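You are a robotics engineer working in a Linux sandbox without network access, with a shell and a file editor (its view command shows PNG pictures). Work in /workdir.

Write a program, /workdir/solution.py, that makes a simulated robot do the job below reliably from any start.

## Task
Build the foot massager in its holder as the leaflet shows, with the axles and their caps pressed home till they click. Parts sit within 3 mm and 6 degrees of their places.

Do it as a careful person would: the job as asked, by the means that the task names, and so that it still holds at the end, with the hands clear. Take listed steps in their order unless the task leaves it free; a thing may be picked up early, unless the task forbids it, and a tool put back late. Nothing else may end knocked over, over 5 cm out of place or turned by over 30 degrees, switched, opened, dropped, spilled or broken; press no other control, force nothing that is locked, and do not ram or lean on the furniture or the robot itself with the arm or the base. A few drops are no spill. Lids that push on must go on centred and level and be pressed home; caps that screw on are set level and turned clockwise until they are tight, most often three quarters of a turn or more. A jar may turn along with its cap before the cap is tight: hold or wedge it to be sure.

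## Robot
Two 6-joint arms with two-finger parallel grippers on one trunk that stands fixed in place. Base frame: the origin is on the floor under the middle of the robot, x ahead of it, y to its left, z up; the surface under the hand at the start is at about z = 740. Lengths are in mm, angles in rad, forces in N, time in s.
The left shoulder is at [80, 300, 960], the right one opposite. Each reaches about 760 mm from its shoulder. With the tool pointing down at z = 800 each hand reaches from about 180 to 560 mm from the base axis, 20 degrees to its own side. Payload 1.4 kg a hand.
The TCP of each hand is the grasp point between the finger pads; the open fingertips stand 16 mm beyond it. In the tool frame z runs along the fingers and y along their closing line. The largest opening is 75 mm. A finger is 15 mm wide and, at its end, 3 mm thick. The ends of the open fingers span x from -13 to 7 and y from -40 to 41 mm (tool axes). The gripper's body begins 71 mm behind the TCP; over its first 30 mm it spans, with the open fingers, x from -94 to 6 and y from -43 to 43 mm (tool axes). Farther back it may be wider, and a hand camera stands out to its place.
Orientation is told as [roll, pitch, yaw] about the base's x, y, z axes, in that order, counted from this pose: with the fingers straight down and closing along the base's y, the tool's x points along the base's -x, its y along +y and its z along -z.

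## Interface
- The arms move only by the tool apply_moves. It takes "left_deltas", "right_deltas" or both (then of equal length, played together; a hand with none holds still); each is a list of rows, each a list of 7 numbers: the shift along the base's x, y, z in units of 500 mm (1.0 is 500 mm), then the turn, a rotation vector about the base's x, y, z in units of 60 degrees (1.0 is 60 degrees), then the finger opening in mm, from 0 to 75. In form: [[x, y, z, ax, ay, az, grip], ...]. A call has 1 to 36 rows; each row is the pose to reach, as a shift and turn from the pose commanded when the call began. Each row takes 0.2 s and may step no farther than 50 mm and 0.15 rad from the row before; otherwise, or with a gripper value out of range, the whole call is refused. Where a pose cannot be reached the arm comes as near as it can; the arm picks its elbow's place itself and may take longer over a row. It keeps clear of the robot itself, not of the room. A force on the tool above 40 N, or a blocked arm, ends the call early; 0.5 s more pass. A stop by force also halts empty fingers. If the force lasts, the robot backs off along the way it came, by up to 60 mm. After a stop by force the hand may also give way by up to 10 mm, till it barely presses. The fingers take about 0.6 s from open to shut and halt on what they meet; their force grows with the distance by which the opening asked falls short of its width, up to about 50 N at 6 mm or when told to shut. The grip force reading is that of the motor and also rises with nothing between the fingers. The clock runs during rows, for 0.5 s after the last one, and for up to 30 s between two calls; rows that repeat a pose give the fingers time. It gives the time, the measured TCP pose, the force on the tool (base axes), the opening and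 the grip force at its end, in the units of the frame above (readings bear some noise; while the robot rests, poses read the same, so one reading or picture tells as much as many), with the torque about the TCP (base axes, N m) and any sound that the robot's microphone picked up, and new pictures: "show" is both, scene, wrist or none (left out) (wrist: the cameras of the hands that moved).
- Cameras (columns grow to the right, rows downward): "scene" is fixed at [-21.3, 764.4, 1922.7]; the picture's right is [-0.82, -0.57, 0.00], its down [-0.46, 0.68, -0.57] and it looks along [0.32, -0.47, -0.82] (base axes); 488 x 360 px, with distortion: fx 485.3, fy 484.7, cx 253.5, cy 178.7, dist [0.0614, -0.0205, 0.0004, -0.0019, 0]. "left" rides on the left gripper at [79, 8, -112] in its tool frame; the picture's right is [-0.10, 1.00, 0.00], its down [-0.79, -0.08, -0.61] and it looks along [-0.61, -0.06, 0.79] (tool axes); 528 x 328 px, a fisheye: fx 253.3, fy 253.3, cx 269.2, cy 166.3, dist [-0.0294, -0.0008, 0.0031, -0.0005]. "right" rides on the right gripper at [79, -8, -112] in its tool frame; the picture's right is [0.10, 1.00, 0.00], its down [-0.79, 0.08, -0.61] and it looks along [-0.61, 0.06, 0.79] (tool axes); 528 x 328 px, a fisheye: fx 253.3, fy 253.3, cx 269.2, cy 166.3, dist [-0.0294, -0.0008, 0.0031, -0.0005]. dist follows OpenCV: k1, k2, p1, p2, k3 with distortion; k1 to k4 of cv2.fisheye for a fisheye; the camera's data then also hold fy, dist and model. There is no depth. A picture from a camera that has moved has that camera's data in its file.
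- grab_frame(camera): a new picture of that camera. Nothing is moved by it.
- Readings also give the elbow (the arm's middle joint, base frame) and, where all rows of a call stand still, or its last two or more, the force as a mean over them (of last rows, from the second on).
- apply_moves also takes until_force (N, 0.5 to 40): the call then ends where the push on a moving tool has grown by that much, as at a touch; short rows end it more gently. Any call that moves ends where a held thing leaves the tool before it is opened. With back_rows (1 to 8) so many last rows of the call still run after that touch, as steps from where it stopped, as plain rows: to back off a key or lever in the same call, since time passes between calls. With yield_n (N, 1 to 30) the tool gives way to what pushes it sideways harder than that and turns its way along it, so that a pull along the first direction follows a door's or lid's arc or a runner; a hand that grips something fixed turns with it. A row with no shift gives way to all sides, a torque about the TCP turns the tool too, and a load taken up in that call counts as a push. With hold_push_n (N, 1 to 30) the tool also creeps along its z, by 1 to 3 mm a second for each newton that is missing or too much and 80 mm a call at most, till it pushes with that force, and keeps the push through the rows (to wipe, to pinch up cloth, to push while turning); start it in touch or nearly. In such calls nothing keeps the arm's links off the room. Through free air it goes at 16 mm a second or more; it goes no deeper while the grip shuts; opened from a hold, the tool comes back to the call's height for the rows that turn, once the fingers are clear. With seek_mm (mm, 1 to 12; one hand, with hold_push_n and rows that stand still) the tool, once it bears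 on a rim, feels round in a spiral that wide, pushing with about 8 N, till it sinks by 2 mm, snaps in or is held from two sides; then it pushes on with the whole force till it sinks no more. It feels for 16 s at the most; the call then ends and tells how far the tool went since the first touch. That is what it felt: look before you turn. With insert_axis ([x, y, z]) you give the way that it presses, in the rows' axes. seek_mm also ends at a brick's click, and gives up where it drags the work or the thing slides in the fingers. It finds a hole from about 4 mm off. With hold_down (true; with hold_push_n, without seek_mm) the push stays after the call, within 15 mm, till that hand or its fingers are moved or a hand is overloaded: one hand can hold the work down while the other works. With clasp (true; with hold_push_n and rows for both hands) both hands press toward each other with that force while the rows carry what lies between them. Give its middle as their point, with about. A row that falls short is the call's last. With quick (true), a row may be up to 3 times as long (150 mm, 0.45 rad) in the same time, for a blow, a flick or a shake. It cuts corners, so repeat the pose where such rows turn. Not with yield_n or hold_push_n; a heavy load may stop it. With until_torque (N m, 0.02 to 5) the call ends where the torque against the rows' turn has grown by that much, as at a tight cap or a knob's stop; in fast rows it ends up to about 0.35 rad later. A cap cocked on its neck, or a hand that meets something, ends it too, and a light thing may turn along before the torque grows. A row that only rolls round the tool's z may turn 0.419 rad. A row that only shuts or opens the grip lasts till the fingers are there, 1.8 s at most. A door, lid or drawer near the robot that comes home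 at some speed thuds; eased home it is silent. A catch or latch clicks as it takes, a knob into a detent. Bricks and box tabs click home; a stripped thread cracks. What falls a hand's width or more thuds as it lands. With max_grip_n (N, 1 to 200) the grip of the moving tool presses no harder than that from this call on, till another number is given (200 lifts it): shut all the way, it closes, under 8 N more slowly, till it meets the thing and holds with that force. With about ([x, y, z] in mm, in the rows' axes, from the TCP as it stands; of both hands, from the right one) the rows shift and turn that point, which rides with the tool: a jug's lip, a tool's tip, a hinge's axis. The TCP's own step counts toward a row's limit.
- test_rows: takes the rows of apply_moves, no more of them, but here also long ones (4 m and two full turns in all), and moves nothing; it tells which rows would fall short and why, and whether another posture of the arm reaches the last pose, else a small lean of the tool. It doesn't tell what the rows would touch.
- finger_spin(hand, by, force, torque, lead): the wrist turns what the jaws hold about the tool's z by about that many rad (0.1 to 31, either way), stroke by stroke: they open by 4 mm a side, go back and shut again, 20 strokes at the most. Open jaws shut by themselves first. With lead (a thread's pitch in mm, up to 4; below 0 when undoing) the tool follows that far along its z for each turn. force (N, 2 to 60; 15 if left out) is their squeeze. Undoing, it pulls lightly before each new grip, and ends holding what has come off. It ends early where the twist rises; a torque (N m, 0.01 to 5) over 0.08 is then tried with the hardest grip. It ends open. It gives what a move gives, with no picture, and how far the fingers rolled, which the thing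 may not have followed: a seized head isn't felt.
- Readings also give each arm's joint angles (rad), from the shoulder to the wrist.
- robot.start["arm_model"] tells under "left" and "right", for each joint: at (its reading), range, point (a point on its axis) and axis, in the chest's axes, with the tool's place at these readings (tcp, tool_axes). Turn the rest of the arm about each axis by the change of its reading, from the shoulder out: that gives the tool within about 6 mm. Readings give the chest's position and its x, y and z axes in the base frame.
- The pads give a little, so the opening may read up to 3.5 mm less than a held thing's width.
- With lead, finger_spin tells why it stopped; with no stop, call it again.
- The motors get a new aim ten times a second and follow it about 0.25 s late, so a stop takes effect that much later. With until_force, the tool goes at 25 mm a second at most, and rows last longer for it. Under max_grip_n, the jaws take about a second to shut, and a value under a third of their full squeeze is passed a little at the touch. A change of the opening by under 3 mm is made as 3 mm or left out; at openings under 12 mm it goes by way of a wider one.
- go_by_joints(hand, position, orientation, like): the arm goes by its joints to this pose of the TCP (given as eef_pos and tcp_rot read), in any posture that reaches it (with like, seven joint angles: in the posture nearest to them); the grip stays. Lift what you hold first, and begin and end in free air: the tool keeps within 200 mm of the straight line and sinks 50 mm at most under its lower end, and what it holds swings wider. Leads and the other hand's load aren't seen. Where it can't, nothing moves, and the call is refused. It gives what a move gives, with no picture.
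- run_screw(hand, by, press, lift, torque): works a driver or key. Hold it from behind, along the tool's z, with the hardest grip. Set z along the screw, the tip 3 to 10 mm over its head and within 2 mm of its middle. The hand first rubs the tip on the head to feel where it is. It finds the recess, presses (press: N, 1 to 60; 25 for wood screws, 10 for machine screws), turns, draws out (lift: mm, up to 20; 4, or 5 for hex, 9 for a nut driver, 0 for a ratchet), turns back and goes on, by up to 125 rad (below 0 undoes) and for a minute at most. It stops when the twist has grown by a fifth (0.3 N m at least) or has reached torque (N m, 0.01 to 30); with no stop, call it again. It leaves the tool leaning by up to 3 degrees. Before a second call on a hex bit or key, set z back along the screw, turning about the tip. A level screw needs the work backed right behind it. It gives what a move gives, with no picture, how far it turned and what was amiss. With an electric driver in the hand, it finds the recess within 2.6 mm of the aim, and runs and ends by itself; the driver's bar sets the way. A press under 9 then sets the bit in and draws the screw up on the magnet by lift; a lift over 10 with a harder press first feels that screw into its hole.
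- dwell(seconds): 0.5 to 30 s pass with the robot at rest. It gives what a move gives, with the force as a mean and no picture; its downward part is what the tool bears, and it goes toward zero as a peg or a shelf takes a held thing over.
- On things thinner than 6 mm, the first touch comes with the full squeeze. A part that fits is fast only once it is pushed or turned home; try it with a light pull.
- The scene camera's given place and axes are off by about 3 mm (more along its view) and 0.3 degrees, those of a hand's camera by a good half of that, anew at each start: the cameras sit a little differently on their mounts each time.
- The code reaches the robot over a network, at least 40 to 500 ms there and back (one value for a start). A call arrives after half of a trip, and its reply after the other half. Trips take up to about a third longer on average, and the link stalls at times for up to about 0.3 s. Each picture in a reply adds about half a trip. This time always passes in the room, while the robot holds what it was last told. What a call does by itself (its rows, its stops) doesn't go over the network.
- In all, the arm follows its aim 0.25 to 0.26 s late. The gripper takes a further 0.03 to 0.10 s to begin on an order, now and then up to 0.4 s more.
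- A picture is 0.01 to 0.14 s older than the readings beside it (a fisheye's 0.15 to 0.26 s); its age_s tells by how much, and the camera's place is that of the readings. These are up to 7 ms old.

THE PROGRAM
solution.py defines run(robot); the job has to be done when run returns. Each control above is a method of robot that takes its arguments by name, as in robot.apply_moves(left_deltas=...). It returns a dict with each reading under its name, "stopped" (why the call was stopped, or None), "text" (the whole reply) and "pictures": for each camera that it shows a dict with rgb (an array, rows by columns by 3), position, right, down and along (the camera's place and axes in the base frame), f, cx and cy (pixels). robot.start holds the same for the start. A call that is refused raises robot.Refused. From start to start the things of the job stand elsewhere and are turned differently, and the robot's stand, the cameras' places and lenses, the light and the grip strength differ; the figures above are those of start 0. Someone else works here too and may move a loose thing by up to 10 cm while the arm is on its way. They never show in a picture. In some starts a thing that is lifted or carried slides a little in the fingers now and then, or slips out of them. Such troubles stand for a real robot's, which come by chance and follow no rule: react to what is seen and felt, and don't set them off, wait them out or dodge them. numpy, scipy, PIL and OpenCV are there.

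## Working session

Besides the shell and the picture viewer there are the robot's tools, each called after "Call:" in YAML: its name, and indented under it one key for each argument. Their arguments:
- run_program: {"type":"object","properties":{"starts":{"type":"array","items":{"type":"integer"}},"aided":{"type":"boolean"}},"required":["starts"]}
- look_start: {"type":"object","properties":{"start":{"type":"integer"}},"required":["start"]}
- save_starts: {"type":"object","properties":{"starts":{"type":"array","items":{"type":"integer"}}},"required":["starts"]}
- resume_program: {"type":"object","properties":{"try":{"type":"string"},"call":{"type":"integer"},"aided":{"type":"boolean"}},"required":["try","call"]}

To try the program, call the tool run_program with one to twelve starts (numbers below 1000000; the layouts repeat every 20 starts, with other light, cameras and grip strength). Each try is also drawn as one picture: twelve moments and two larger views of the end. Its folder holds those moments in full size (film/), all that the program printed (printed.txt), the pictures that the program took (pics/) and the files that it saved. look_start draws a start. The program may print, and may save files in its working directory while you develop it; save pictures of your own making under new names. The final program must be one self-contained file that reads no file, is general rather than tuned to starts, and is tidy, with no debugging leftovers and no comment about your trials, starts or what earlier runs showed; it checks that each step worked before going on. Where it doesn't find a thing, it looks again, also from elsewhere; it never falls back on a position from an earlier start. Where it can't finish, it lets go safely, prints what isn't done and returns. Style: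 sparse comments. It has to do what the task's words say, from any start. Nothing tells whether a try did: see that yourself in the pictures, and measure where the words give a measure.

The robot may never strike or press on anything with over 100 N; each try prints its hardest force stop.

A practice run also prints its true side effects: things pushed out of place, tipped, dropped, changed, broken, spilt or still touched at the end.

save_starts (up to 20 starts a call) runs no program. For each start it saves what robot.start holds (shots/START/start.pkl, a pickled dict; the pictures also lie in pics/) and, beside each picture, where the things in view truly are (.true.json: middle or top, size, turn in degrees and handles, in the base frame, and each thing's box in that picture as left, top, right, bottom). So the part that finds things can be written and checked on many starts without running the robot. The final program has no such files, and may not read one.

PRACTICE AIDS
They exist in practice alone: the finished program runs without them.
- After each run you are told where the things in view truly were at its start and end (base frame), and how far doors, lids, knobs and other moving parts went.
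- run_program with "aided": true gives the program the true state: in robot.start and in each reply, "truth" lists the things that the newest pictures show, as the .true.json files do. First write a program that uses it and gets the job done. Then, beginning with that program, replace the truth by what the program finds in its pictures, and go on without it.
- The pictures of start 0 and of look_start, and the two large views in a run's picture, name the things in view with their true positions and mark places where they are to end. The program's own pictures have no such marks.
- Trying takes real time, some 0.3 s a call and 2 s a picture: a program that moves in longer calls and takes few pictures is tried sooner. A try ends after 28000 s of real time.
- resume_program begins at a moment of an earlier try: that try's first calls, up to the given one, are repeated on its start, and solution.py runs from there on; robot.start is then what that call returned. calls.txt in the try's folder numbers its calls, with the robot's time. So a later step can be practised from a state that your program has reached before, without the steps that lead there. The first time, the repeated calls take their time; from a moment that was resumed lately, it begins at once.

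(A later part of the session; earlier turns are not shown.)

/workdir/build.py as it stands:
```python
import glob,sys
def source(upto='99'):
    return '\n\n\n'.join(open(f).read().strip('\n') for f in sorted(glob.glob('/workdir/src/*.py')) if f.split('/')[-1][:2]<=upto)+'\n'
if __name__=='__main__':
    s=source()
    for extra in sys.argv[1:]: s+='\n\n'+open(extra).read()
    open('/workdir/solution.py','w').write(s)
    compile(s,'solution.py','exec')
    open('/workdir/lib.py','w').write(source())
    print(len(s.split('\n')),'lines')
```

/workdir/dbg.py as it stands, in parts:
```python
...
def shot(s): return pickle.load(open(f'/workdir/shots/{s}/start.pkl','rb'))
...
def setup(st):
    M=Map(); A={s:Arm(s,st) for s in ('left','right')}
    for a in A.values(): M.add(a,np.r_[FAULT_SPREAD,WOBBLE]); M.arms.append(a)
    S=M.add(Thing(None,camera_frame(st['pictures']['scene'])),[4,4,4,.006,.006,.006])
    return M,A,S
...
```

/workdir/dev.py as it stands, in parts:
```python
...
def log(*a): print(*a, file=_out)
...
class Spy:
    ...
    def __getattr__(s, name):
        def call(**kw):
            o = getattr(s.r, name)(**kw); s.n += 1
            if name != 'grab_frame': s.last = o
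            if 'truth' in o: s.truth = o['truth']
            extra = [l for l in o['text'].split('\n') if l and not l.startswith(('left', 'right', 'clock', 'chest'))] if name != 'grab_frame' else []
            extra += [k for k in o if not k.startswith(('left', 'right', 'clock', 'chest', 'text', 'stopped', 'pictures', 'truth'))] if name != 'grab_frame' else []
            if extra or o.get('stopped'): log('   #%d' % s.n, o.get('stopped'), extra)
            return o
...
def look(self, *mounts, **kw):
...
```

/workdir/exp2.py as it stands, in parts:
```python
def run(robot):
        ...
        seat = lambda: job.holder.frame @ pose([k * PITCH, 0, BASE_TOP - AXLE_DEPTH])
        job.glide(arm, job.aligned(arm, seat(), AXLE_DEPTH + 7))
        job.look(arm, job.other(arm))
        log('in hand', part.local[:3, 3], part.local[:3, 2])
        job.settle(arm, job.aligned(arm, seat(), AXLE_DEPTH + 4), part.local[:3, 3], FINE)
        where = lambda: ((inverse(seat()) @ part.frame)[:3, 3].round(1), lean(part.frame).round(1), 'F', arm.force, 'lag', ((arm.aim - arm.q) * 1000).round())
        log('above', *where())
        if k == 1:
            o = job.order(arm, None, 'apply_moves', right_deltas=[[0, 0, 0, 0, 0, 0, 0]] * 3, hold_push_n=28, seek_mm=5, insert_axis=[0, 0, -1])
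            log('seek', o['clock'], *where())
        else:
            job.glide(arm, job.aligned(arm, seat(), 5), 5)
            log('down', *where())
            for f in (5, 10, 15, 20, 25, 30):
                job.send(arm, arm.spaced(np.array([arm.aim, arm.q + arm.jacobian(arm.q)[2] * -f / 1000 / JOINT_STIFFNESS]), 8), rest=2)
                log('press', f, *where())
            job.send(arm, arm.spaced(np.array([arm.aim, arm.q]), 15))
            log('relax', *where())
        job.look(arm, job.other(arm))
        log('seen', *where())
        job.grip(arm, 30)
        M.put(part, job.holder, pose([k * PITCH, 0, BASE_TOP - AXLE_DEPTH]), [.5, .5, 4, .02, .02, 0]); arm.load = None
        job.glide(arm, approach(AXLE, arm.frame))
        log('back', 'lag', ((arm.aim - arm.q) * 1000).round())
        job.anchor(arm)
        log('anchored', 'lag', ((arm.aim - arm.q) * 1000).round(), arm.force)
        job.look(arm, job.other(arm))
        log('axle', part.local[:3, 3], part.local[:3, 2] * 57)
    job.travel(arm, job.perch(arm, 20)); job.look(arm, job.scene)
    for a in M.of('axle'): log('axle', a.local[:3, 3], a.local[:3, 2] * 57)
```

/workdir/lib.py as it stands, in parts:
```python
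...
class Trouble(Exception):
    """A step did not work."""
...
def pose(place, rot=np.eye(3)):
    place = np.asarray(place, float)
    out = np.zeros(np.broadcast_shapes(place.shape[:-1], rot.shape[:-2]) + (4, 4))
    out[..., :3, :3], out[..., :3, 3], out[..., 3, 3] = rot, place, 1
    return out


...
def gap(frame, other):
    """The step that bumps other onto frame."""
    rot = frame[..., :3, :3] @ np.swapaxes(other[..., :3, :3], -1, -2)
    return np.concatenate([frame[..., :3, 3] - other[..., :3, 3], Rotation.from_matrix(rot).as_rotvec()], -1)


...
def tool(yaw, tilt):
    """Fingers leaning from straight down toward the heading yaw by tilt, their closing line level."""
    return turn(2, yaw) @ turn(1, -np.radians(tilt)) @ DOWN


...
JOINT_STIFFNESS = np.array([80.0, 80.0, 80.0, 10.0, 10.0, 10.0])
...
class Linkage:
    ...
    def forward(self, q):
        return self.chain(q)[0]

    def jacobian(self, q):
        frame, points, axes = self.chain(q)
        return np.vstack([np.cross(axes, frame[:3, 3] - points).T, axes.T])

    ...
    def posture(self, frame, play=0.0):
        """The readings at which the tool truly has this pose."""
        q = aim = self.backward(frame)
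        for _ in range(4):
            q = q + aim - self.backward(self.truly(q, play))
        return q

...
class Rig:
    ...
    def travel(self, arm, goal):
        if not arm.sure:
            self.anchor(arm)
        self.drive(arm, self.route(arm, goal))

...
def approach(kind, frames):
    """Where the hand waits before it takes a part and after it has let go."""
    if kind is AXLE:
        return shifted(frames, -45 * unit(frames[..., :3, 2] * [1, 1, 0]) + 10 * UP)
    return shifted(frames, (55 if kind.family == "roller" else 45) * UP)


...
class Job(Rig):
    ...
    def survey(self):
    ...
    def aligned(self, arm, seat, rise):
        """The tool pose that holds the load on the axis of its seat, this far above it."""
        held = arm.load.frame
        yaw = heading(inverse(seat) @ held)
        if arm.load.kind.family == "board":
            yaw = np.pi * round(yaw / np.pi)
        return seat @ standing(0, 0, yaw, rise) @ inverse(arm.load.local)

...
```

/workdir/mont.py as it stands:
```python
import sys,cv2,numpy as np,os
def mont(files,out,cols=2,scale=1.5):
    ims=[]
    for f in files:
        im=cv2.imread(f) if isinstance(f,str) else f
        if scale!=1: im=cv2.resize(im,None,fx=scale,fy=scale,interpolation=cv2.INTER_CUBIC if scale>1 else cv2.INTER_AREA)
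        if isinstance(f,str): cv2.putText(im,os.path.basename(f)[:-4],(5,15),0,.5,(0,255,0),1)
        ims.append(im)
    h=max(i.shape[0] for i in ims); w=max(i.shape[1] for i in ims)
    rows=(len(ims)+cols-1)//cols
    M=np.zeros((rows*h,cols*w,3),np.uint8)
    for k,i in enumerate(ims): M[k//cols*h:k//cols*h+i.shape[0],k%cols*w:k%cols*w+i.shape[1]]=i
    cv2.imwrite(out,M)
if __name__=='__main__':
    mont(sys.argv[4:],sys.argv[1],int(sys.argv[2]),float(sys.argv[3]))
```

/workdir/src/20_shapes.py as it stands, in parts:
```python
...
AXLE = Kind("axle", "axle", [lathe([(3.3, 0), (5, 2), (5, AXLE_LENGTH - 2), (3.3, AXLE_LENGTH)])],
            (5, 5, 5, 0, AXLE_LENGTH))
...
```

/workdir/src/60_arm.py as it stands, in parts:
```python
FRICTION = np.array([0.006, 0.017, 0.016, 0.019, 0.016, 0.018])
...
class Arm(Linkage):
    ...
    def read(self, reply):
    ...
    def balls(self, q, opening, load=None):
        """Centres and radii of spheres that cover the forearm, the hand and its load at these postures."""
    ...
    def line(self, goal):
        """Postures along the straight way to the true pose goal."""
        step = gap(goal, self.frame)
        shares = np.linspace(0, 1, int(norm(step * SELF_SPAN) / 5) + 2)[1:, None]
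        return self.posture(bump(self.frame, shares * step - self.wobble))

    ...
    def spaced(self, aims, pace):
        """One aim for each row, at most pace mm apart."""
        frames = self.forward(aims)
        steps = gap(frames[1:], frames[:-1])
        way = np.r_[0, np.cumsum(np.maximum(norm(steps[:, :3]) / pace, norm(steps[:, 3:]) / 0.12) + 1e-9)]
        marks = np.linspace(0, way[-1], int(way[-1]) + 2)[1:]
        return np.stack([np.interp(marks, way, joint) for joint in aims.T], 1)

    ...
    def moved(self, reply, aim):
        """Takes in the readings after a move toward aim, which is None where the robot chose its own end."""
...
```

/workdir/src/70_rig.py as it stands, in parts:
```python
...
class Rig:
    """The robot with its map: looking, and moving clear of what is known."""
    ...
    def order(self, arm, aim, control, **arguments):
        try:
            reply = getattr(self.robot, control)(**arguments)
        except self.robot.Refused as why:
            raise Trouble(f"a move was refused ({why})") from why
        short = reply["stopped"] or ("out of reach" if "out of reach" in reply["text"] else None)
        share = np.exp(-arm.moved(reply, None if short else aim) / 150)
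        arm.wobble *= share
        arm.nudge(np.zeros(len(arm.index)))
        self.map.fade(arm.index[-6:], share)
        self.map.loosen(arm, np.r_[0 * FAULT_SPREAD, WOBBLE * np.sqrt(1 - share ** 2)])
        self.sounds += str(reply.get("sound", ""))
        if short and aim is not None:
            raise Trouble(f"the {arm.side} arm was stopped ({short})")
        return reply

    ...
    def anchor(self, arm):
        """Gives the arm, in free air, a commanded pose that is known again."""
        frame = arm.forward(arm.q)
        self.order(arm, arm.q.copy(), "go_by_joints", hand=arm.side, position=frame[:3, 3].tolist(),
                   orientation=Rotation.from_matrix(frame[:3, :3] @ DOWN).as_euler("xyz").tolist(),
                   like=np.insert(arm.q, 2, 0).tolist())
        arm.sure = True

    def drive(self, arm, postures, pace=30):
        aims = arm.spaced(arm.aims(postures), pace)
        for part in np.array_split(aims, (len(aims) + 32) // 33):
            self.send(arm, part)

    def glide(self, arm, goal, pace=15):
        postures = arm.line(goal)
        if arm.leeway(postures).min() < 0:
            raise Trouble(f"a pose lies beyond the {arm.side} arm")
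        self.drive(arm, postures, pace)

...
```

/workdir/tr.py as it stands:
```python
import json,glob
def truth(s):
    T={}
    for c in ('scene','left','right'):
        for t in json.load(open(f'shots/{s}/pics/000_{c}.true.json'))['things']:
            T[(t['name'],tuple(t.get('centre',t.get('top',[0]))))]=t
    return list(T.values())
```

View /workdir/runs/007_start2/film.png

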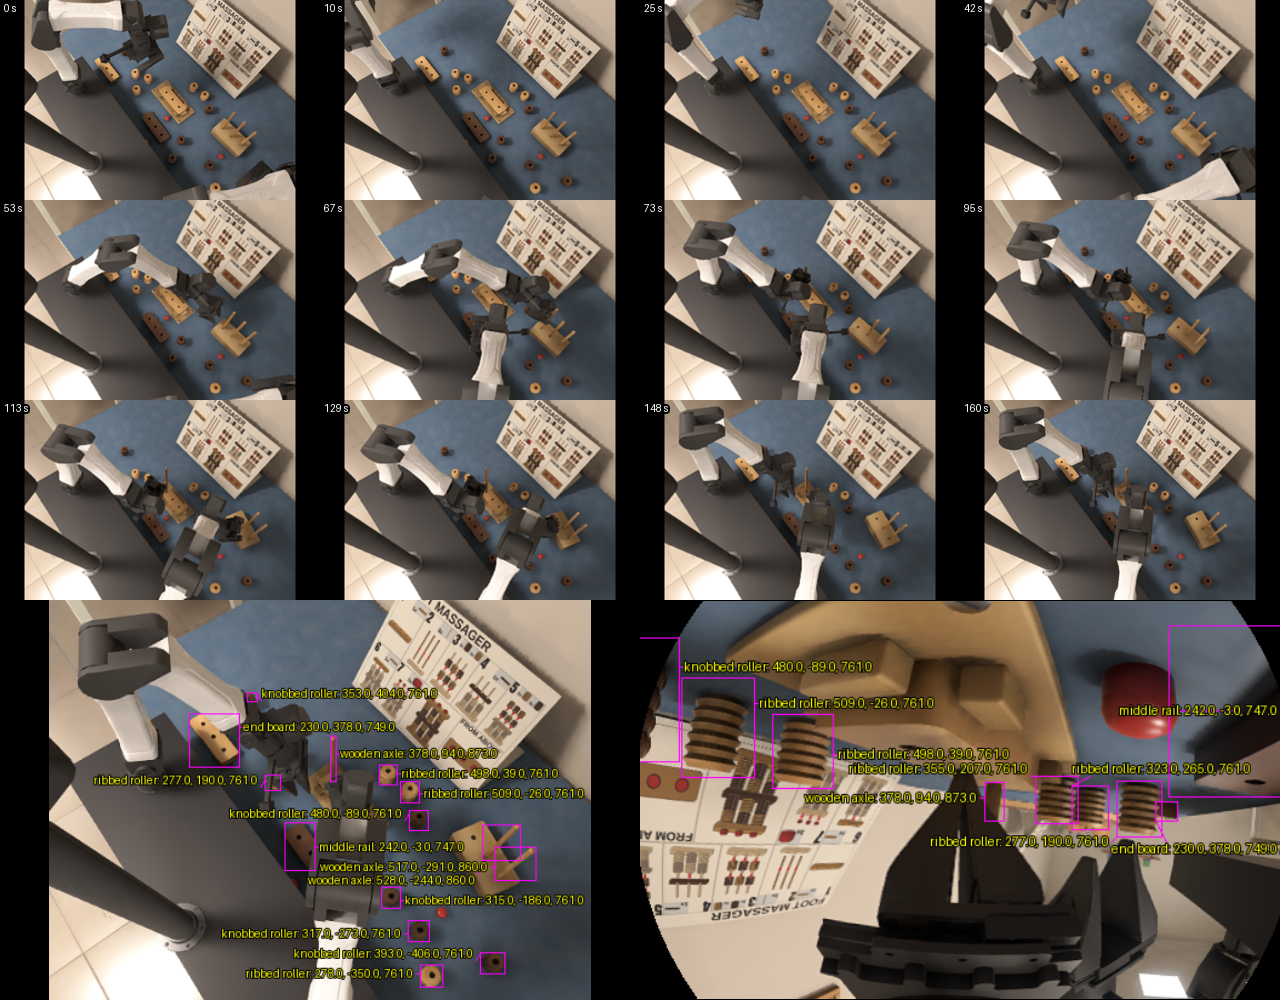

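```bash
cd /workdir && python3 - <<'EOF'
p='/workdir/src/70_rig.py'; s=open(p).read()
s=s.replace('''        share = np.exp(-arm.moved(reply, None if short else aim) / 150)
''','''        share = np.exp(-arm.moved(reply, None if short else aim) / 150)
        if "commanded pose is now the measured" in reply["text"]:
            arm.aim, arm.play, arm.sure = arm.q.copy(), np.zeros(6), True
''')
s=s.replace('''    def drive(self, arm, postures, pace=30):
        aims = arm.spaced(arm.aims(postures), pace)
        for part in np.array_split(aims, (len(aims) + 32) // 33):
            self.send(arm, part)
''','''    def drive(self, arm, postures, pace=30):
        aims = arm.spaced(arm.aims(postures), pace)
        for part in np.array_split(aims, (len(aims) + 32) // 33):
            self.send(arm, part)
            if np.any(np.abs(arm.aim - arm.q) > 2 * FRICTION + 0.025):
                self.anchor(arm)
                raise Trouble(f"the {arm.side} arm was held back")
''')
open(p,'w').write(s)
p='/workdir/dev.py'; s=open(p).read()
s=s.replace("""not l.startswith(('left', 'right', 'clock', 'chest'))""","""not l.startswith(('left_', 'right_', 'clock', 'chest', 'left joints', 'right joints'))""")
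s=s.replace("log('   #%d' % s.n, o.get('stopped'), extra)","log('   #%d' % s.n, extra)")
s+='''
_send = Rig.send
TRACE = []
def send(self, arm, aims, *a, **kw):
    q0, a0 = arm.q.copy(), arm.aim.copy()
    try: return _send(self, arm, aims, *a, **kw)
    finally:
        print(self.robot.n, arm.side, len(aims), 'daim', ((arm.aim - a0) * 1000).round(1), 'dq', ((arm.q - q0) * 1000).round(1), 'lag', ((arm.aim - arm.q) * 1000).round(), 'F', arm.force, 'q', arm.q, file=_moves)
_moves = open('moves.txt', 'w', buffering=1)
Rig.send = send
'''
open(p,'w').write(s)
p='/workdir/exp2.py'; s=open(p).read()
s=s.replace("right_deltas=[[0, 0, 0, 0, 0, 0, 0]] * 3,","**{arm.side + '_deltas': [[0, 0, 0, 0, 0, 0, 0]] * 3},")
s=s.replace("        job.glide(arm, approach(AXLE, arm.frame))\n","        if not arm.sure: job.anchor(arm); log('anchored', ((arm.aim - arm.q) * 1000).round())\n        job.glide(arm, approach(AXLE, arm.frame))\n")
s=s.replace("        job.anchor(arm)\n        log('anchored', 'lag', ((arm.aim - arm.q) * 1000).round(), arm.force)\n","")
s=s.replace("job.glide(arm, job.aligned(arm, seat(), 5), 5)","job.send(arm, arm.spaced(arm.aims(arm.line(job.aligned(arm, seat(), 5))), 5))")
open(p,'w').write(s)
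EOF
python3 build.py dev.py exp2.py
```

```text
1337 lines
```

Call:
run_program:
  starts: [2]

```text
start 2: the program crashed; ended at 105 s after 52 calls; force stops 0; side effects: none; picture: runs/008_start2/film.png
truly, at the start (base frame, mm): ribbed roller middle [277.0, 190.0, 761.0], turned 111.0 degrees; knobbed roller middle [214.0, -158.0, 761.0], turned -95.0 degrees; ribbed roller middle [509.0, -26.0, 761.0], turned -156.0 degrees; knobbed roller middle [317.0, -273.0, 761.0], turned -161.0 degrees; ribbed roller middle [323.0, 265.0, 761.0], turned -100.0 degrees; knobbed roller middle [291.0, -122.0, 761.0], turned -23.0 degrees; middle rail middle [242.0, -3.0, 747.0], turned -91.0 degrees; knobbed roller middle [393.0, -406.0, 761.0], turned -62.0 degrees; ribbed roller middle [498.0, 39.0, 761.0], turned -167.0 degrees; knobbed roller middle [480.0, -89.0, 761.0], turned -10.0 degrees; ribbed roller middle [278.0, -350.0, 761.0], turned -133.0 degrees; knobbed roller middle [353.0, 404.0, 761.0], turned 93.0 degrees; ribbed roller middle [355.0, 207.0, 761.0], turned -2.0 degrees; end board middle [230.0, 378.0, 749.0], turned -90.0 degrees; wooden axle middle [462.0, -192.0, 860.0], turned -85.0 degrees; wooden axle middle [466.0, -240.0, 860.0], turned -85.0 degrees
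truly, at the end (base frame, mm): ribbed roller middle [277.0, 190.0, 761.0], turned 111.0 degrees; knobbed roller middle [214.0, -158.0, 761.0], turned -95.0 degrees; ribbed roller middle [509.0, -26.0, 761.0], turned -156.0 degrees; knobbed roller middle [317.0, -273.0, 761.0], turned -161.0 degrees; ribbed roller middle [323.0, 265.0, 761.0], turned -100.0 degrees; knobbed roller middle [291.0, -122.0, 761.0], turned -23.0 degrees; middle rail middle [242.0, -3.0, 747.0], turned -91.0 degrees; knobbed roller middle [393.0, -406.0, 761.0], turned -62.0 degrees; ribbed roller middle [498.0, 39.0, 761.0], turned -167.0 degrees; knobbed roller middle [480.0, -89.0, 761.0], turned -10.0 degrees; ribbed roller middle [278.0, -350.0, 761.0], turned -133.0 degrees; knobbed roller middle [353.0, 404.0, 761.0], turned 93.0 degrees; ribbed roller middle [355.0, 207.0, 761.0], turned -2.0 degrees; end board middle [230.0, 378.0, 749.0], turned -90.0 degrees; wooden axle middle [526.0, 144.0, 745.0], turned 152.0 degrees; wooden axle middle [461.0, -231.0, 860.0], turned -83.0 degrees
Traceback (most recent call last):
  File "solution.py", line 1301, in run
    job.take(arm, part, take)
    ~~~~~~~~^^^^^^^^^^^^^^^^^
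  File "solution.py", line 1196, in take
    self.travel(arm, arm.posture(approach(kind, goal)))
    ~~~~~~~~~~~^^^^^^^^^^^^^^^^^^^^^^^^^^^^^^^^^^^^^^^^
  File "solution.py", line 1040, in travel
    self.drive(arm, self.route(arm, goal))
    ~~~~~~~~~~^^^^^^^^^^^^^^^^^^^^^^^^^^^^
  File "solution.py", line 947, in drive
    self.send(arm, part)
    ~~~~~~~~~^^^^^^^^^^^
  File "solution.py", line 1284, in send
    try: return _send(self, arm, aims, *a, **kw)
                ~~~~~^^^^^^^^^^^^^^^^^^^^^^^^^^^
  File "solution.py", line 934, in send
    return self.order(arm, aims[-1], "apply_moves", **{arm.side + "_deltas": rows + rows[-1:] * rest}, **options)
           ~~~~~~~~~~^^^^^^^^^^^^^^^^^^^^^^^^^^^^^^^^^^^^^^^^^^^^^^^^^^^^^^^^^^^^^^^^^^^^^^^^^^^^^^^^^^^^^^^^^^^^
  File "solution.py", line 929, in order
    raise Trouble(f"the {arm.side} arm was stopped ({short})")
<run_path>.Trouble: the right arm was stopped (out of reach)
```

```bash
cd /workdir && tail -n +11 runs/008_start2/log.txt && tail -n 22 runs/008_start2/moves.txt
```

```text
{'holder': 1, 'stand': 1, 'board': 2, 'roller': 12, 'cap': 3, 'axle': 3, 'leaflet': 1}
PLAN 0.018439827477394054 left [ 464.01 -185.77  836.89] [ 0.25 -0.83 -0.5 ] [ 0.82  0.27 -0.5 ] 0.46032436000000043
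  look #24 left moved [-2.4  0.5 -1.8] 0.49deg sup 990986949080 0.4s
  look #26 left moved [0.9 0.  0.6] 0.45deg sup 9909940094 0.2s
  settle #29 True 3 calls [-1.5  0.  -7.6  0.5  0.3 -0.3] -> [ 0.4  1.3 -0.3  0.5  0.2  0.5]
  look #31 left moved [ 1.2 -0.   0.3] 0.27deg sup 9903830085 0.2s
width 8.8 in hand [77.18 -1.99 45.99] [-0.87 -0.   -0.49]
  look #36 left moved [-1.1  0.8 -1.2] 0.54deg sup 89300999795993 0.5s
  look #36 right moved [-0.8 -0.2 -1.7] 0.90deg sup 8929999519059 0.5s
in hand [76.86 -2.36 47.98] [-0.87  0.   -0.49]
  look #39 left moved [0.4 0.6 2.2] 0.38deg sup 89700999786793 0.4s
  look #39 right moved [ 0.   0.  -0.2] 0.06deg sup 8939999619049 0.5s
in hand [76.86 -2.37 47.85] [-0.87  0.   -0.49]
  settle #43 True 4 calls [ 1.3 -2.3 -2.6  0.2 -0.2 -0. ] -> [0.3 0.  0.1 0.3 0.  0.8]
above [-0.   0.3 17.9] 0.3 F [-1.1 -0.1  2.3] lag [ -1.  18.   4. -10. -10.  19.]
   #44 ['the left tool went since the first touch: [6.0, 0.6, -1.9]', 'the left tool went since the first touch']
seek 97.6 [ -8.1 -18.6  10.4] 8.0 F [0.3 4.9 9.1] lag [  4.  12.  11. -13.  11.  13.]
  look #46 left moved [ 2.6 -1.2  2.7] 1.08deg sup 59000277784823 0.3s
  look #46 right moved [-0.3 -0.2 -0. ] 0.04deg sup 5922772402044 0.3s
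seen [-10.4 -22.5  13.5] 9.0 F [0.3 4.9 9.1] lag [  4.  12.  11. -13.  11.  13.]
anchored [ 1.  0.  0.  0.  1. -0.]
back lag [ 23. -18. -27.  39.  20.  23.]
  look #51 left moved [-1.6  2.  -1.4] 0.60deg sup 08030909858640772 0.4s
  look #51 right moved [-0.2 -0.  -0. ] 0.01deg sup 0800985407011 0.4s
axle [45.92 -0.02  9.71] [-0.4  -0.12 57.  ]
PLAN 0.06667703327927524 right [ 466.31 -234.73  824.88] [ 0.57 -0.66 -0.5 ] [-0.    0.87 -0.5 ] 0.2973487939999995
   #52 ['right hand out of reach, approached as far as the arm can: row 1 (row 1: the arm would meet the other arm; short by 16.0 mm and 0.105 rad)']
12 left 13 daim [-260.3  -17.8   33.9    0.   -20.2 1267.7] dq [-260.5  -16.    13.9   -0.2  -21.3 1218.4] lag [ -5. -20.  12.  -0. -13.  22.] F [3.9 1.1 0.8] q [-0.53 -0.03  1.59  1.35  1.56  0.  ]
14 right 16 daim [1763.3   18.    17.     0.   -19.5  -21.5] dq [1762.7   15.5    3.6    0.5  -38.6  -39.7] lag [ 2. 13. -3.  0.  5. 11.] F [-2.4 -1.2 -1.2] q [ 0.53 -0.03  1.59  1.35  1.55 -0.03]
16 right 12 daim [-105.3  -36.   -17.     0.    39.  1264.7] dq [ -92.5   -1.5  -10.8   -0.7   24.6 1254.9] lag [-11. -21.  -9.   1.  19.  21.] F [-0.6  1.3 -0.9] q [ 0.44 -0.03  1.58  1.35  1.57  1.22]
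18 right 16 daim [ -698.7    -0.1    33.9     0.     -0.  -2486.6] dq [ -705.      5.1     9.1     0.2    18.8 -2444. ] lag [ -4. -27.  16.   1.   0. -21.] F [ 2.8 -0.5  0.7] q [-0.27 -0.03  1.59  1.35  1.59 -1.22]
20 right 13 daim [-261.9   -0.2  -16.9    0.   -39.  1265.6] dq [-260.2   -6.5   -1.5    0.2  -18.8 1222.2] lag [ -6. -20.   0.   1. -20.  22.] F [ 2.5 -0.2  0.2] q [-0.53 -0.03  1.59  1.35  1.57  0.  ]
23 left 26 daim [ 1262.1   878.    -48.6 -1536.1  -513.7  -262.2] dq [ 1252.9   830.8   -14.2 -1513.   -514.5  -225.6] lag [  4.  28. -22. -23. -12. -15.] F [-3.7  3.   1.7] q [ 0.73  0.8   1.58 -0.17  1.05 -0.22]
25 left 4 daim [  41.8  161.5 -267.6  130.1   71.7   83.2] dq [  39.1  158.2 -271.9   90.8   43.4   47.2] lag [  7.  31. -18.  16.  16.  21.] F [-5.7  5.1  0.9] q [ 0.76  0.96  1.3  -0.08  1.09 -0.18]
27 left 1 daim [  0.   14.6   0.  -36.1 -34.2   0. ] dq [ 1.1 15.5 -0.5 -0.3 -2.1  3. ] lag [  6.  30. -18. -20. -16.  18.] F [-4.3  5.5  1.2] q [ 0.77  0.97  1.3  -0.08  1.09 -0.17]
28 left 1 daim [  0.    0.    0.  -15.4  -7.7 -37.3] dq [ -0.3   0.8  -1.4  -4.6 -13.   -2.7] lag [  6.  29. -16. -31. -11. -16.] F [-5.1  4.6  1.5] q [ 0.77  0.97  1.3  -0.08  1.08 -0.18]
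29 left 1 daim [  0.    0.    0.  -10.   27.1 -11.7] dq [  0.2  -0.1   0.1 -12.8   2.6 -16.1] lag [  6.  29. -16. -28.  14. -12.] F [-4.9  4.9  1.9] q [ 0.77  0.97  1.3  -0.09  1.08 -0.19]
30 left 1 daim [0. 0. 0. 0. 0. 0.] dq [ 0.1  0.3 -1.7  0.2  3.9 -0.4] lag [  6.  29. -15. -28.  10. -11.] F [-5.5  5.3  1.3] q [ 0.77  0.97  1.3  -0.09  1.08 -0.19]
32 left 5 daim [  -1.1 -129.6  -55.6  192.2  -12.4   13.5] dq [ -1.8 -61.2 -45.4 136.5  -2.1  -1.7] lag [  6. -39. -25.  28.  -1.   4.] F [ 0.4  0.8 -1.8] q [ 0.76  0.91  1.26  0.04  1.08 -0.19]
33 right 26 daim [ 1279.4   -28.2   781.9  -700.9  -432.3 -1761.5] dq [ 1271.    -65.1   773.   -682.9  -429.7 -1713.9] lag [  2.  17.   9. -17. -22. -26.] F [ 0.4 -0.5  1.8] q [ 0.74 -0.1   2.36  0.66  1.14 -1.71]
34 left 16 daim [  76.1 -671.  1041.2   14.  1384.7 1152. ] dq [  70.4 -688.  1005.1   62.1 1357.9 1125.6] lag [ 12. -22.  11. -21.  26.  30.] F [ 3.5 -3.  -1.3] q [0.83 0.22 2.26 0.11 2.44 0.93]
37 left 3 daim [  -2.3   85.4   46.3 -117.4   -1.3  -36.1] dq [   1.8   48.1   45.2 -111.4    6.7    3.4] lag [  8.  15.  12. -27.  18.  -9.] F [0.1 0.1 3. ] q [ 0.84  0.27  2.31 -0.01  2.45  0.94]
40 left 1 daim [  1.6  12.5   0.  -17.6   0.    0. ] dq [ -0.3   6.3   8.2 -34.8   0.4  -4.9] lag [10. 21.  4. -9. 18. -4.] F [ 0.1 -0.8  1.8] q [ 0.84  0.28  2.31 -0.04  2.45  0.93]
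41 left 1 daim [  0.    0.    0.    0.  -39.  -27.1] dq [  1.4   2.8   0.1  -0.1  -8.6 -20.8] lag [  8.  18.   4.  -9. -12. -11.] F [-0.3  1.1  1.6] q [ 0.84  0.28  2.31 -0.04  2.44  0.91]
42 left 1 daim [ 1.9  0.   0.   0.   0.  30.6] dq [ 2.6  0.   0.1  0.2 -2.2  1.6] lag [  8.  18.   4.  -9. -10.  18.] F [0.6 0.8 1.5] q [ 0.84  0.28  2.31 -0.04  2.44  0.91]
43 left 1 daim [-14.3   0.    0.    0.    0.   13. ] dq [-5.5  0.3 -0.1  0.1 -0.3 11.9] lag [ -1.  18.   4. -10. -10.  19.] F [-1.1 -0.1  2.3] q [ 0.83  0.28  2.31 -0.04  2.44  0.92]
47 left 1 daim [0. 0. 0. 0. 0. 0.] dq [  8.9  33.1  -1.6  73.2 -71.3  11.8] lag [ -5. -21.  13. -87.  82.   1.] F [0.1 1.  1.2] q [ 0.86  0.38  2.36 -0.18  2.46  0.98]
49 left 5 daim [146.2 -93.2  -8.1 254.1  90.1 224.6] dq [124.  -74.9  18.9 215.   71.1 200.8] lag [ 23. -18. -27.  39.  20.  23.] F [ 2.2  1.7 -1.5] q [0.99 0.31 2.38 0.04 2.53 1.18]
52 right 30 daim [ -2.6  -5.   16.   17.5   1.6 -13. ] dq [ -0.2   3.9  13.9   0.1 -10.  -26. ] lag [ -0.   8.  11.   0. -11. -13.] F [-1.2 -0.6 -0.1] q [ 0.74 -0.09  2.37  0.66  1.13 -1.74]
```

```bash
cd /workdir
cat > t6.py <<'EOF'
from dbg import *
M,A,S=setup(shot(2))
l,r=A['left'],A['right']
a,ra=l.balls(np.array([0.99,0.31,2.38,0.04,2.53,1.18]),30); b,rb=r.balls(np.array([0.74,-0.09,2.37,0.66,1.13,-1.74]),34)
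D=cdist(a,b)-ra[:,None]-rb; i,j=np.unravel_index(D.argmin(),D.shape); print(D.min(),i,len(a),a[i],ra[i],j,b[j],rb[j])
print(l.forward(np.array([0.99,0.31,2.38,0.04,2.53,1.18]))[:3],r.forward(np.array([0.74,-0.09,2.37,0.66,1.13,-1.74]))[:3])
EOF
python3 t6.py
python3 - <<'EOF'
p='/workdir/dev.py'; s=open(p).read()
s=s.replace("'F', arm.force, 'q', arm.q,","'F', arm.force, 'tau', tau(self, arm), 'q', arm.q,")
s+='''
def tau(job, arm):
    o = job.robot.last
    return -arm.jacobian(arm.q).T @ np.r_[np.array(o.get(arm.side + '_mean force', o[arm.side + '_force'])) / 1000, o[arm.side + '_moment']]
'''
open(p,'w').write(s)
EOF
cat > exp3.py <<'EOF'
def run(robot):
    robot = Spy(robot)
    job = Job(robot); M = job.map
    job.survey()
    for arm, spot, tools in ((job.arms[1], [430, -540], ((0, 40), (-60, 35))), (job.arms[0], [450, 330], ((50, 35),))):
      for yaw, tilt in tools:
        arm.grip = 0
        R = tool(np.radians(yaw), tilt)
        job.travel(arm, arm.posture(pose(spot + [800], R))); job.look(arm)
        job.send(arm, arm.spaced(arm.aims(arm.line(pose(spot + [752], R))), 8))
        q0 = arm.q.copy()
        for f in (0, 3, 6, 9, 12, 16, 20, 24, 28, 20, 10, 4):
            J = arm.jacobian(arm.q)
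            try: job.send(arm, arm.spaced(np.array([arm.aim, q0 + J[2] * -f / 1000 / JOINT_STIFFNESS]), 12), rest=3)
            except Trouble as e: log(e); break
            log(f, 'lag', ((arm.aim - arm.q) * 1000).round(), 'tau', tau(job, arm), 'F', arm.force, 'dq', ((arm.q - q0) * 1000).round(), 'dp', gap(arm.forward(arm.q), arm.forward(q0))[:3].round(1))
        job.glide(arm, pose(spot + [810], R))
EOF
python3 build.py dev.py exp3.py
```

```text
45.38569550491894 8 127 [219.69  56.68 949.34] 52.0 73 [210.77 -53.95 958.68] 14.0
[[ -0.47  -0.35   0.81 333.84]
 [ -0.25   0.93   0.26  88.34]
 [ -0.85  -0.08  -0.53 824.6 ]] [[  0.79  -0.6   -0.15 243.29]
 [ -0.49  -0.75   0.44 -89.68]
 [ -0.38  -0.27  -0.89 872.41]]
1312 lines
```

Call:
run_program:
  starts: [2]

```text
start 2: the program ran to its end; ended at 129 s after 70 calls; force stops 0; side effects: none; picture: runs/009_start2/film.png
truly, at the start (base frame, mm): ribbed roller middle [277.0, 190.0, 761.0], turned 111.0 degrees; knobbed roller middle [214.0, -158.0, 761.0], turned -95.0 degrees; ribbed roller middle [509.0, -26.0, 761.0], turned -156.0 degrees; knobbed roller middle [317.0, -273.0, 761.0], turned -161.0 degrees; ribbed roller middle [323.0, 265.0, 761.0], turned -100.0 degrees; knobbed roller middle [291.0, -122.0, 761.0], turned -23.0 degrees; middle rail middle [242.0, -3.0, 747.0], turned -91.0 degrees; knobbed roller middle [393.0, -406.0, 761.0], turned -62.0 degrees; ribbed roller middle [498.0, 39.0, 761.0], turned -167.0 degrees; knobbed roller middle [480.0, -89.0, 761.0], turned -10.0 degrees; ribbed roller middle [278.0, -350.0, 761.0], turned -133.0 degrees; knobbed roller middle [353.0, 404.0, 761.0], turned 93.0 degrees; ribbed roller middle [355.0, 207.0, 761.0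], turned -2.0 degrees; end board middle [230.0, 378.0, 749.0], turned -90.0 degrees; wooden axle middle [462.0, -192.0, 860.0], turned -85.0 degrees; wooden axle middle [466.0, -240.0, 860.0], turned -85.0 degrees
truly, at the end (base frame, mm): ribbed roller middle [277.0, 190.0, 761.0], turned 111.0 degrees; knobbed roller middle [214.0, -158.0, 761.0], turned -95.0 degrees; ribbed roller middle [509.0, -26.0, 761.0], turned -156.0 degrees; knobbed roller middle [317.0, -273.0, 761.0], turned -161.0 degrees; ribbed roller middle [323.0, 265.0, 761.0], turned -100.0 degrees; knobbed roller middle [291.0, -122.0, 761.0], turned -23.0 degrees; middle rail middle [242.0, -3.0, 747.0], turned -91.0 degrees; knobbed roller middle [393.0, -406.0, 761.0], turned -62.0 degrees; ribbed roller middle [498.0, 39.0, 761.0], turned -167.0 degrees; knobbed roller middle [480.0, -89.0, 761.0], turned -10.0 degrees; ribbed roller middle [278.0, -350.0, 761.0], turned -133.0 degrees; knobbed roller middle [353.0, 404.0, 761.0], turned 93.0 degrees; ribbed roller middle [355.0, 207.0, 761.0], turned -2.0 degrees; end board middle [230.0, 378.0, 749.0], turned -90.0 degrees; wooden axle middle [462.0, -192.0, 860.0], turned -85.0 degrees; wooden axle middle [466.0, -240.0, 860.0], turned -85.0 degrees
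```

```bash
cd /workdir && tail -n +11 runs/009_start2/log.txt
```

```text
  look #24 right moved [-3.7  0.5 -0.9] 0.26deg sup 09885800000 0.1s
0 lag [-3.  1.  0.  4. -2. -1.] tau [-0.04  0.06  0.08  0.06  0.01  0.02] F [-0.7 -0.1 -0.1] dq [ 3. -1. -0. -4.  2.  1.] dp [1.5 0.3 0.6]
3 lag [-3. 16.  8. 31.  9. -1.] tau [0.16 0.96 0.91 0.41 0.05 0.01] F [ 1.  -1.4  2.1] dq [ 3. -0.  2. -2.  4.  1.] dp [ 0.4  0.9 -0.3]
6 lag [-4. 32. 18. 57. 19. -1.] tau [0.03 2.1  1.91 0.85 0.17 0.03] F [ 1.6 -1.   4.3] dq [ 4. -0.  2. -0.  6.  1.] dp [ 0.   1.1 -0.6]
9 lag [-4. 45. 27. 85. 30. -2.] tau [0.01 2.81 2.07 0.84 0.3  0.02] F [ 1.4 -1.1  6.2] dq [ 4.  2.  2. -0.  7.  1.] dp [-0.5  1.1 -1.4]
12 lag [ -1.  61.  36. 112.  41.  -2.] tau [ 0.18  3.99  2.82  1.14  0.34 -0.02] F [ 2.  -1.2  8.5] dq [1. 2. 2. 1. 9. 2.] dp [-1.7  0.4 -2. ]
16 lag [ -0.  80.  47. 144.  55.  -2.] tau [-0.1   5.58  3.92  1.56  0.54  0.  ] F [ 1.3 -0.6 13.1] dq [ 0.  3.  4.  5. 11.  2.] dp [-3.4  0.8 -3.3]
20 lag [  0.  99.  58. 177.  69.  -3.] tau [-0.17  6.92  4.5   1.72  0.76 -0.04] F [ 0.9 -0.3 17.3] dq [-0.  5.  5.  7. 13.  1.] dp [-4.6  1.3 -4.5]
24 lag [ -0. 118.  67. 212.  84.  -5.] tau [-0.13  8.55  4.91  1.8   0.91 -0.02] F [-0.5  0.7 20.4] dq [ 0.  7.  9.  7. 14.  3.] dp [-6.1  2.5 -6.2]
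28 lag [ -0. 131.  77. 244.  99.  -6.] tau [-0.08  9.67  5.71  2.13  1.08 -0.03] F [-0.4  0.1 23.2] dq [ 0. 14. 10.  8. 16.  3.] dp [-8.1  3.7 -9.8]
20 lag [ -2.  98.  59. 169.  69.  -3.] tau [-0.01  7.87  4.26  1.49  0.85 -0.07] F [-1.6  1.  19.3] dq [ 2.  5.  3.  7. 12.  1.] dp [-3.4  1.4 -3.9]
10 lag [ 0. 49. 32. 89. 34. -1.] tau [-0.18  4.42  1.89  0.56  0.55 -0.11] F [-2.6  2.8 10.1] dq [-0.  3. -0.  3.  7.  0.] dp [-1.5 -0.3 -1.7]
4 lag [-2. 19. 13. 38. 12. -1.] tau [-0.08  2.44  1.08  0.33  0.26 -0.  ] F [-0.5  0.5  6.5] dq [ 2.  2. -0. -0.  4.  1.] dp [ 0.   0.2 -0.7]
  look #40 right moved [0. 0. 0.] 0.00deg sup 0 0.1s
0 lag [-2.  2. -0. -1.  0.  1.] tau [-0.22  1.31  0.2  -0.08  0.02  0.01] F [-1.4  1.4  2.8] dq [ 2. -2.  0.  1. -0. -1.] dp [0.6 0.8 0.6]
3 lag [-2. 18. 10. 24. -5.  0.] tau [-0.04  1.57  0.73  0.18 -0.07  0.04] F [-1.8  1.   3. ] dq [ 2. -2.  0.  3. -2. -1.] dp [0.3 1.  0.5]
6 lag [ -2.  33.  19.  47. -11.  -0.] tau [-0.09  2.52  1.82  0.74 -0.13 -0.01] F [-0.2  0.1  5.7] dq [ 2. -1.  0.  5. -2. -0.] dp [-0.3  1.4  0. ]
9 lag [ -2.  48.  27.  74. -16.  -1.] tau [-0.19  3.35  2.6   1.04 -0.09  0.  ] F [ 1.6 -0.4  7.4] dq [ 2. -0.  1.  5. -3. -0.] dp [-0.7  1.9 -0.7]
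12 lag [ -2.  62.  38.  97. -22.  -1.] tau [ 0.02  4.18  2.63  0.93 -0.25 -0.01] F [0.2 0.9 9.9] dq [ 2.  0.  1.  7. -4. -0.] dp [-0.9  2.2 -1.1]
16 lag [ -0.  83.  49. 126. -30.  -1.] tau [-0.1   5.82  3.84  1.38 -0.29 -0.02] F [ 1.1 -0.7 14.2] dq [ 0.  1.  2. 12. -4.  0.] dp [-2.9  2.5 -2.1]
20 lag [ -1. 101.  61. 155. -38.  -1.] tau [-0.09  7.37  4.56  1.53 -0.38 -0.02] F [ 1.3 -0.6 18.6] dq [ 1.  3.  2. 14. -6.  0.] dp [-3.2  3.6 -3.1]
24 lag [ -2. 122.  67. 187. -46.  -3.] tau [-0.01  8.87  5.47  1.85 -0.45 -0.03] F [-0.3 -0.9 21.1] dq [ 2.  3.  9. 14. -5.  2.] dp [-5.7  5.3 -5. ]
28 lag [ -2. 134.  78. 215. -57.  -3.] tau [ 0.05 10.14  6.47  2.3  -0.54 -0.08] F [ 0.2 -0.8 24.9] dq [ 2. 10.  9. 15. -4.  2.] dp [-7.3  6.1 -8. ]
20 lag [ -0. 100.  59. 148. -40.  -0.] tau [-0.09  8.01  4.26  1.29 -0.4  -0.05] F [-1.4  1.4 19.9] dq [ 0.  3.  2. 12. -4. -0.] dp [-3.3  2.8 -3. ]
10 lag [ -0.  52.  30.  81. -18.  -0.] tau [-0.22  4.94  2.54  0.75 -0.19 -0.07] F [-0.4  1.5 12.1] dq [ 0.  0.  2.  3. -4. -0.] dp [-1.   1.4 -1. ]
4 lag [-0. 21. 13. 32. -7. -0.] tau [-0.3   2.63  0.75  0.04 -0.05 -0.01] F [-2.1  2.3  7.7] dq [ 0. -0. -0.  3. -2. -0.] dp [-0.3  0.5 -0.1]
  look #56 left moved [-5.4 -1.3 -0.8] 0.74deg sup 061 0.1s
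0 lag [ 0.  2. -0. -2. -1.  2.] tau [ 0.01  1.    0.   -0.18 -0.09  0.01] F [-2.  -0.2  2.3] dq [-0. -2.  0.  2.  1. -2.] dp [-0.4  0.4  0.4]
3 lag [  4.  15.   8.  15. -12.   3.] tau [-0.12  1.27  0.49  0.07 -0.11 -0.01] F [-0.4 -0.6  3.5] dq [-4. -1.  1.  2.  1. -4.] dp [-0.8  1.7  0.2]
6 lag [  2.  29.  15.  31. -23.   2.] tau [-0.04  2.2   1.51  0.44 -0.25  0.  ] F [ 0.8 -0.8  7. ] dq [-2. -2.  2.  4. -0. -3.] dp [-1.6  1.1 -0. ]
9 lag [  2.  43.  22.  48. -34.   2.] tau [-0.06  2.93  1.87  0.54 -0.27  0.01] F [1.2 0.3 8.6] dq [-2. -2.  2.  4. -0. -3.] dp [-1.7  0.8 -0.2]
12 lag [  2.  57.  31.  62. -43.   2.] tau [ 0.16  3.96  2.43  0.66 -0.55  0.03] F [ 1.2 -0.5 10.6] dq [-2. -1.  2.  6. -2. -4.] dp [-2.3  0.6 -0.4]
16 lag [  1.  75.  40.  84. -59.   2.] tau [ 0.16  5.23  3.22  0.9  -0.65 -0.02] F [ 0.4  1.  14.4] dq [-1. -1.  4.  7. -2. -4.] dp [-3.1  0.1 -0.8]
20 lag [  4.  93.  51. 100. -74.   4.] tau [-0.04  6.77  4.08  1.09 -0.66 -0.05] F [-0.1  0.3 20.2] dq [-4. -0.  4. 13. -2. -5.] dp [-4.7  1.6 -1.4]
24 lag [  2. 110.  58. 117. -91.   4.] tau [ 0.12  7.92  4.24  0.94 -0.98  0.03] F [-1.7 -0.2 21.5] dq [-2.  0.  7. 14. -1. -5.] dp [-6.5  1.1 -2.4]
28 lag [   2.  118.   65.  133. -107.    5.] tau [ 0.3   8.95  4.57  0.95 -1.19  0.06] F [-2.  -0.3 25.3] dq [-2. 10. 10. 16. -1. -5.] dp [-10.2   1.3  -6.4]
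20 lag [  1.  90.  50.  87. -78.   4.] tau [ 0.15  7.08  3.32  0.56 -0.87 -0.01] F [-2.3 -0.1 19.8] dq [-1.  0.  2. 13.  0. -3.] dp [-4.3  0.6 -1.4]
10 lag [ -1.  46.  25.  51. -41.   3.] tau [-0.07  4.26  2.09  0.43 -0.45 -0.02] F [ 0.  -0.7 11.3] dq [ 1.  0.  2.  4.  3. -3.] dp [-2.   0.2 -0.6]
4 lag [ -0.  20.   9.  21. -20.   1.] tau [-0.29  2.51  1.42  0.37 -0.16 -0.03] F [0.4 0.1 6.2] dq [ 0. -2.  2.  2.  5. -2.] dp [-1.1  0.8  0.2]
```

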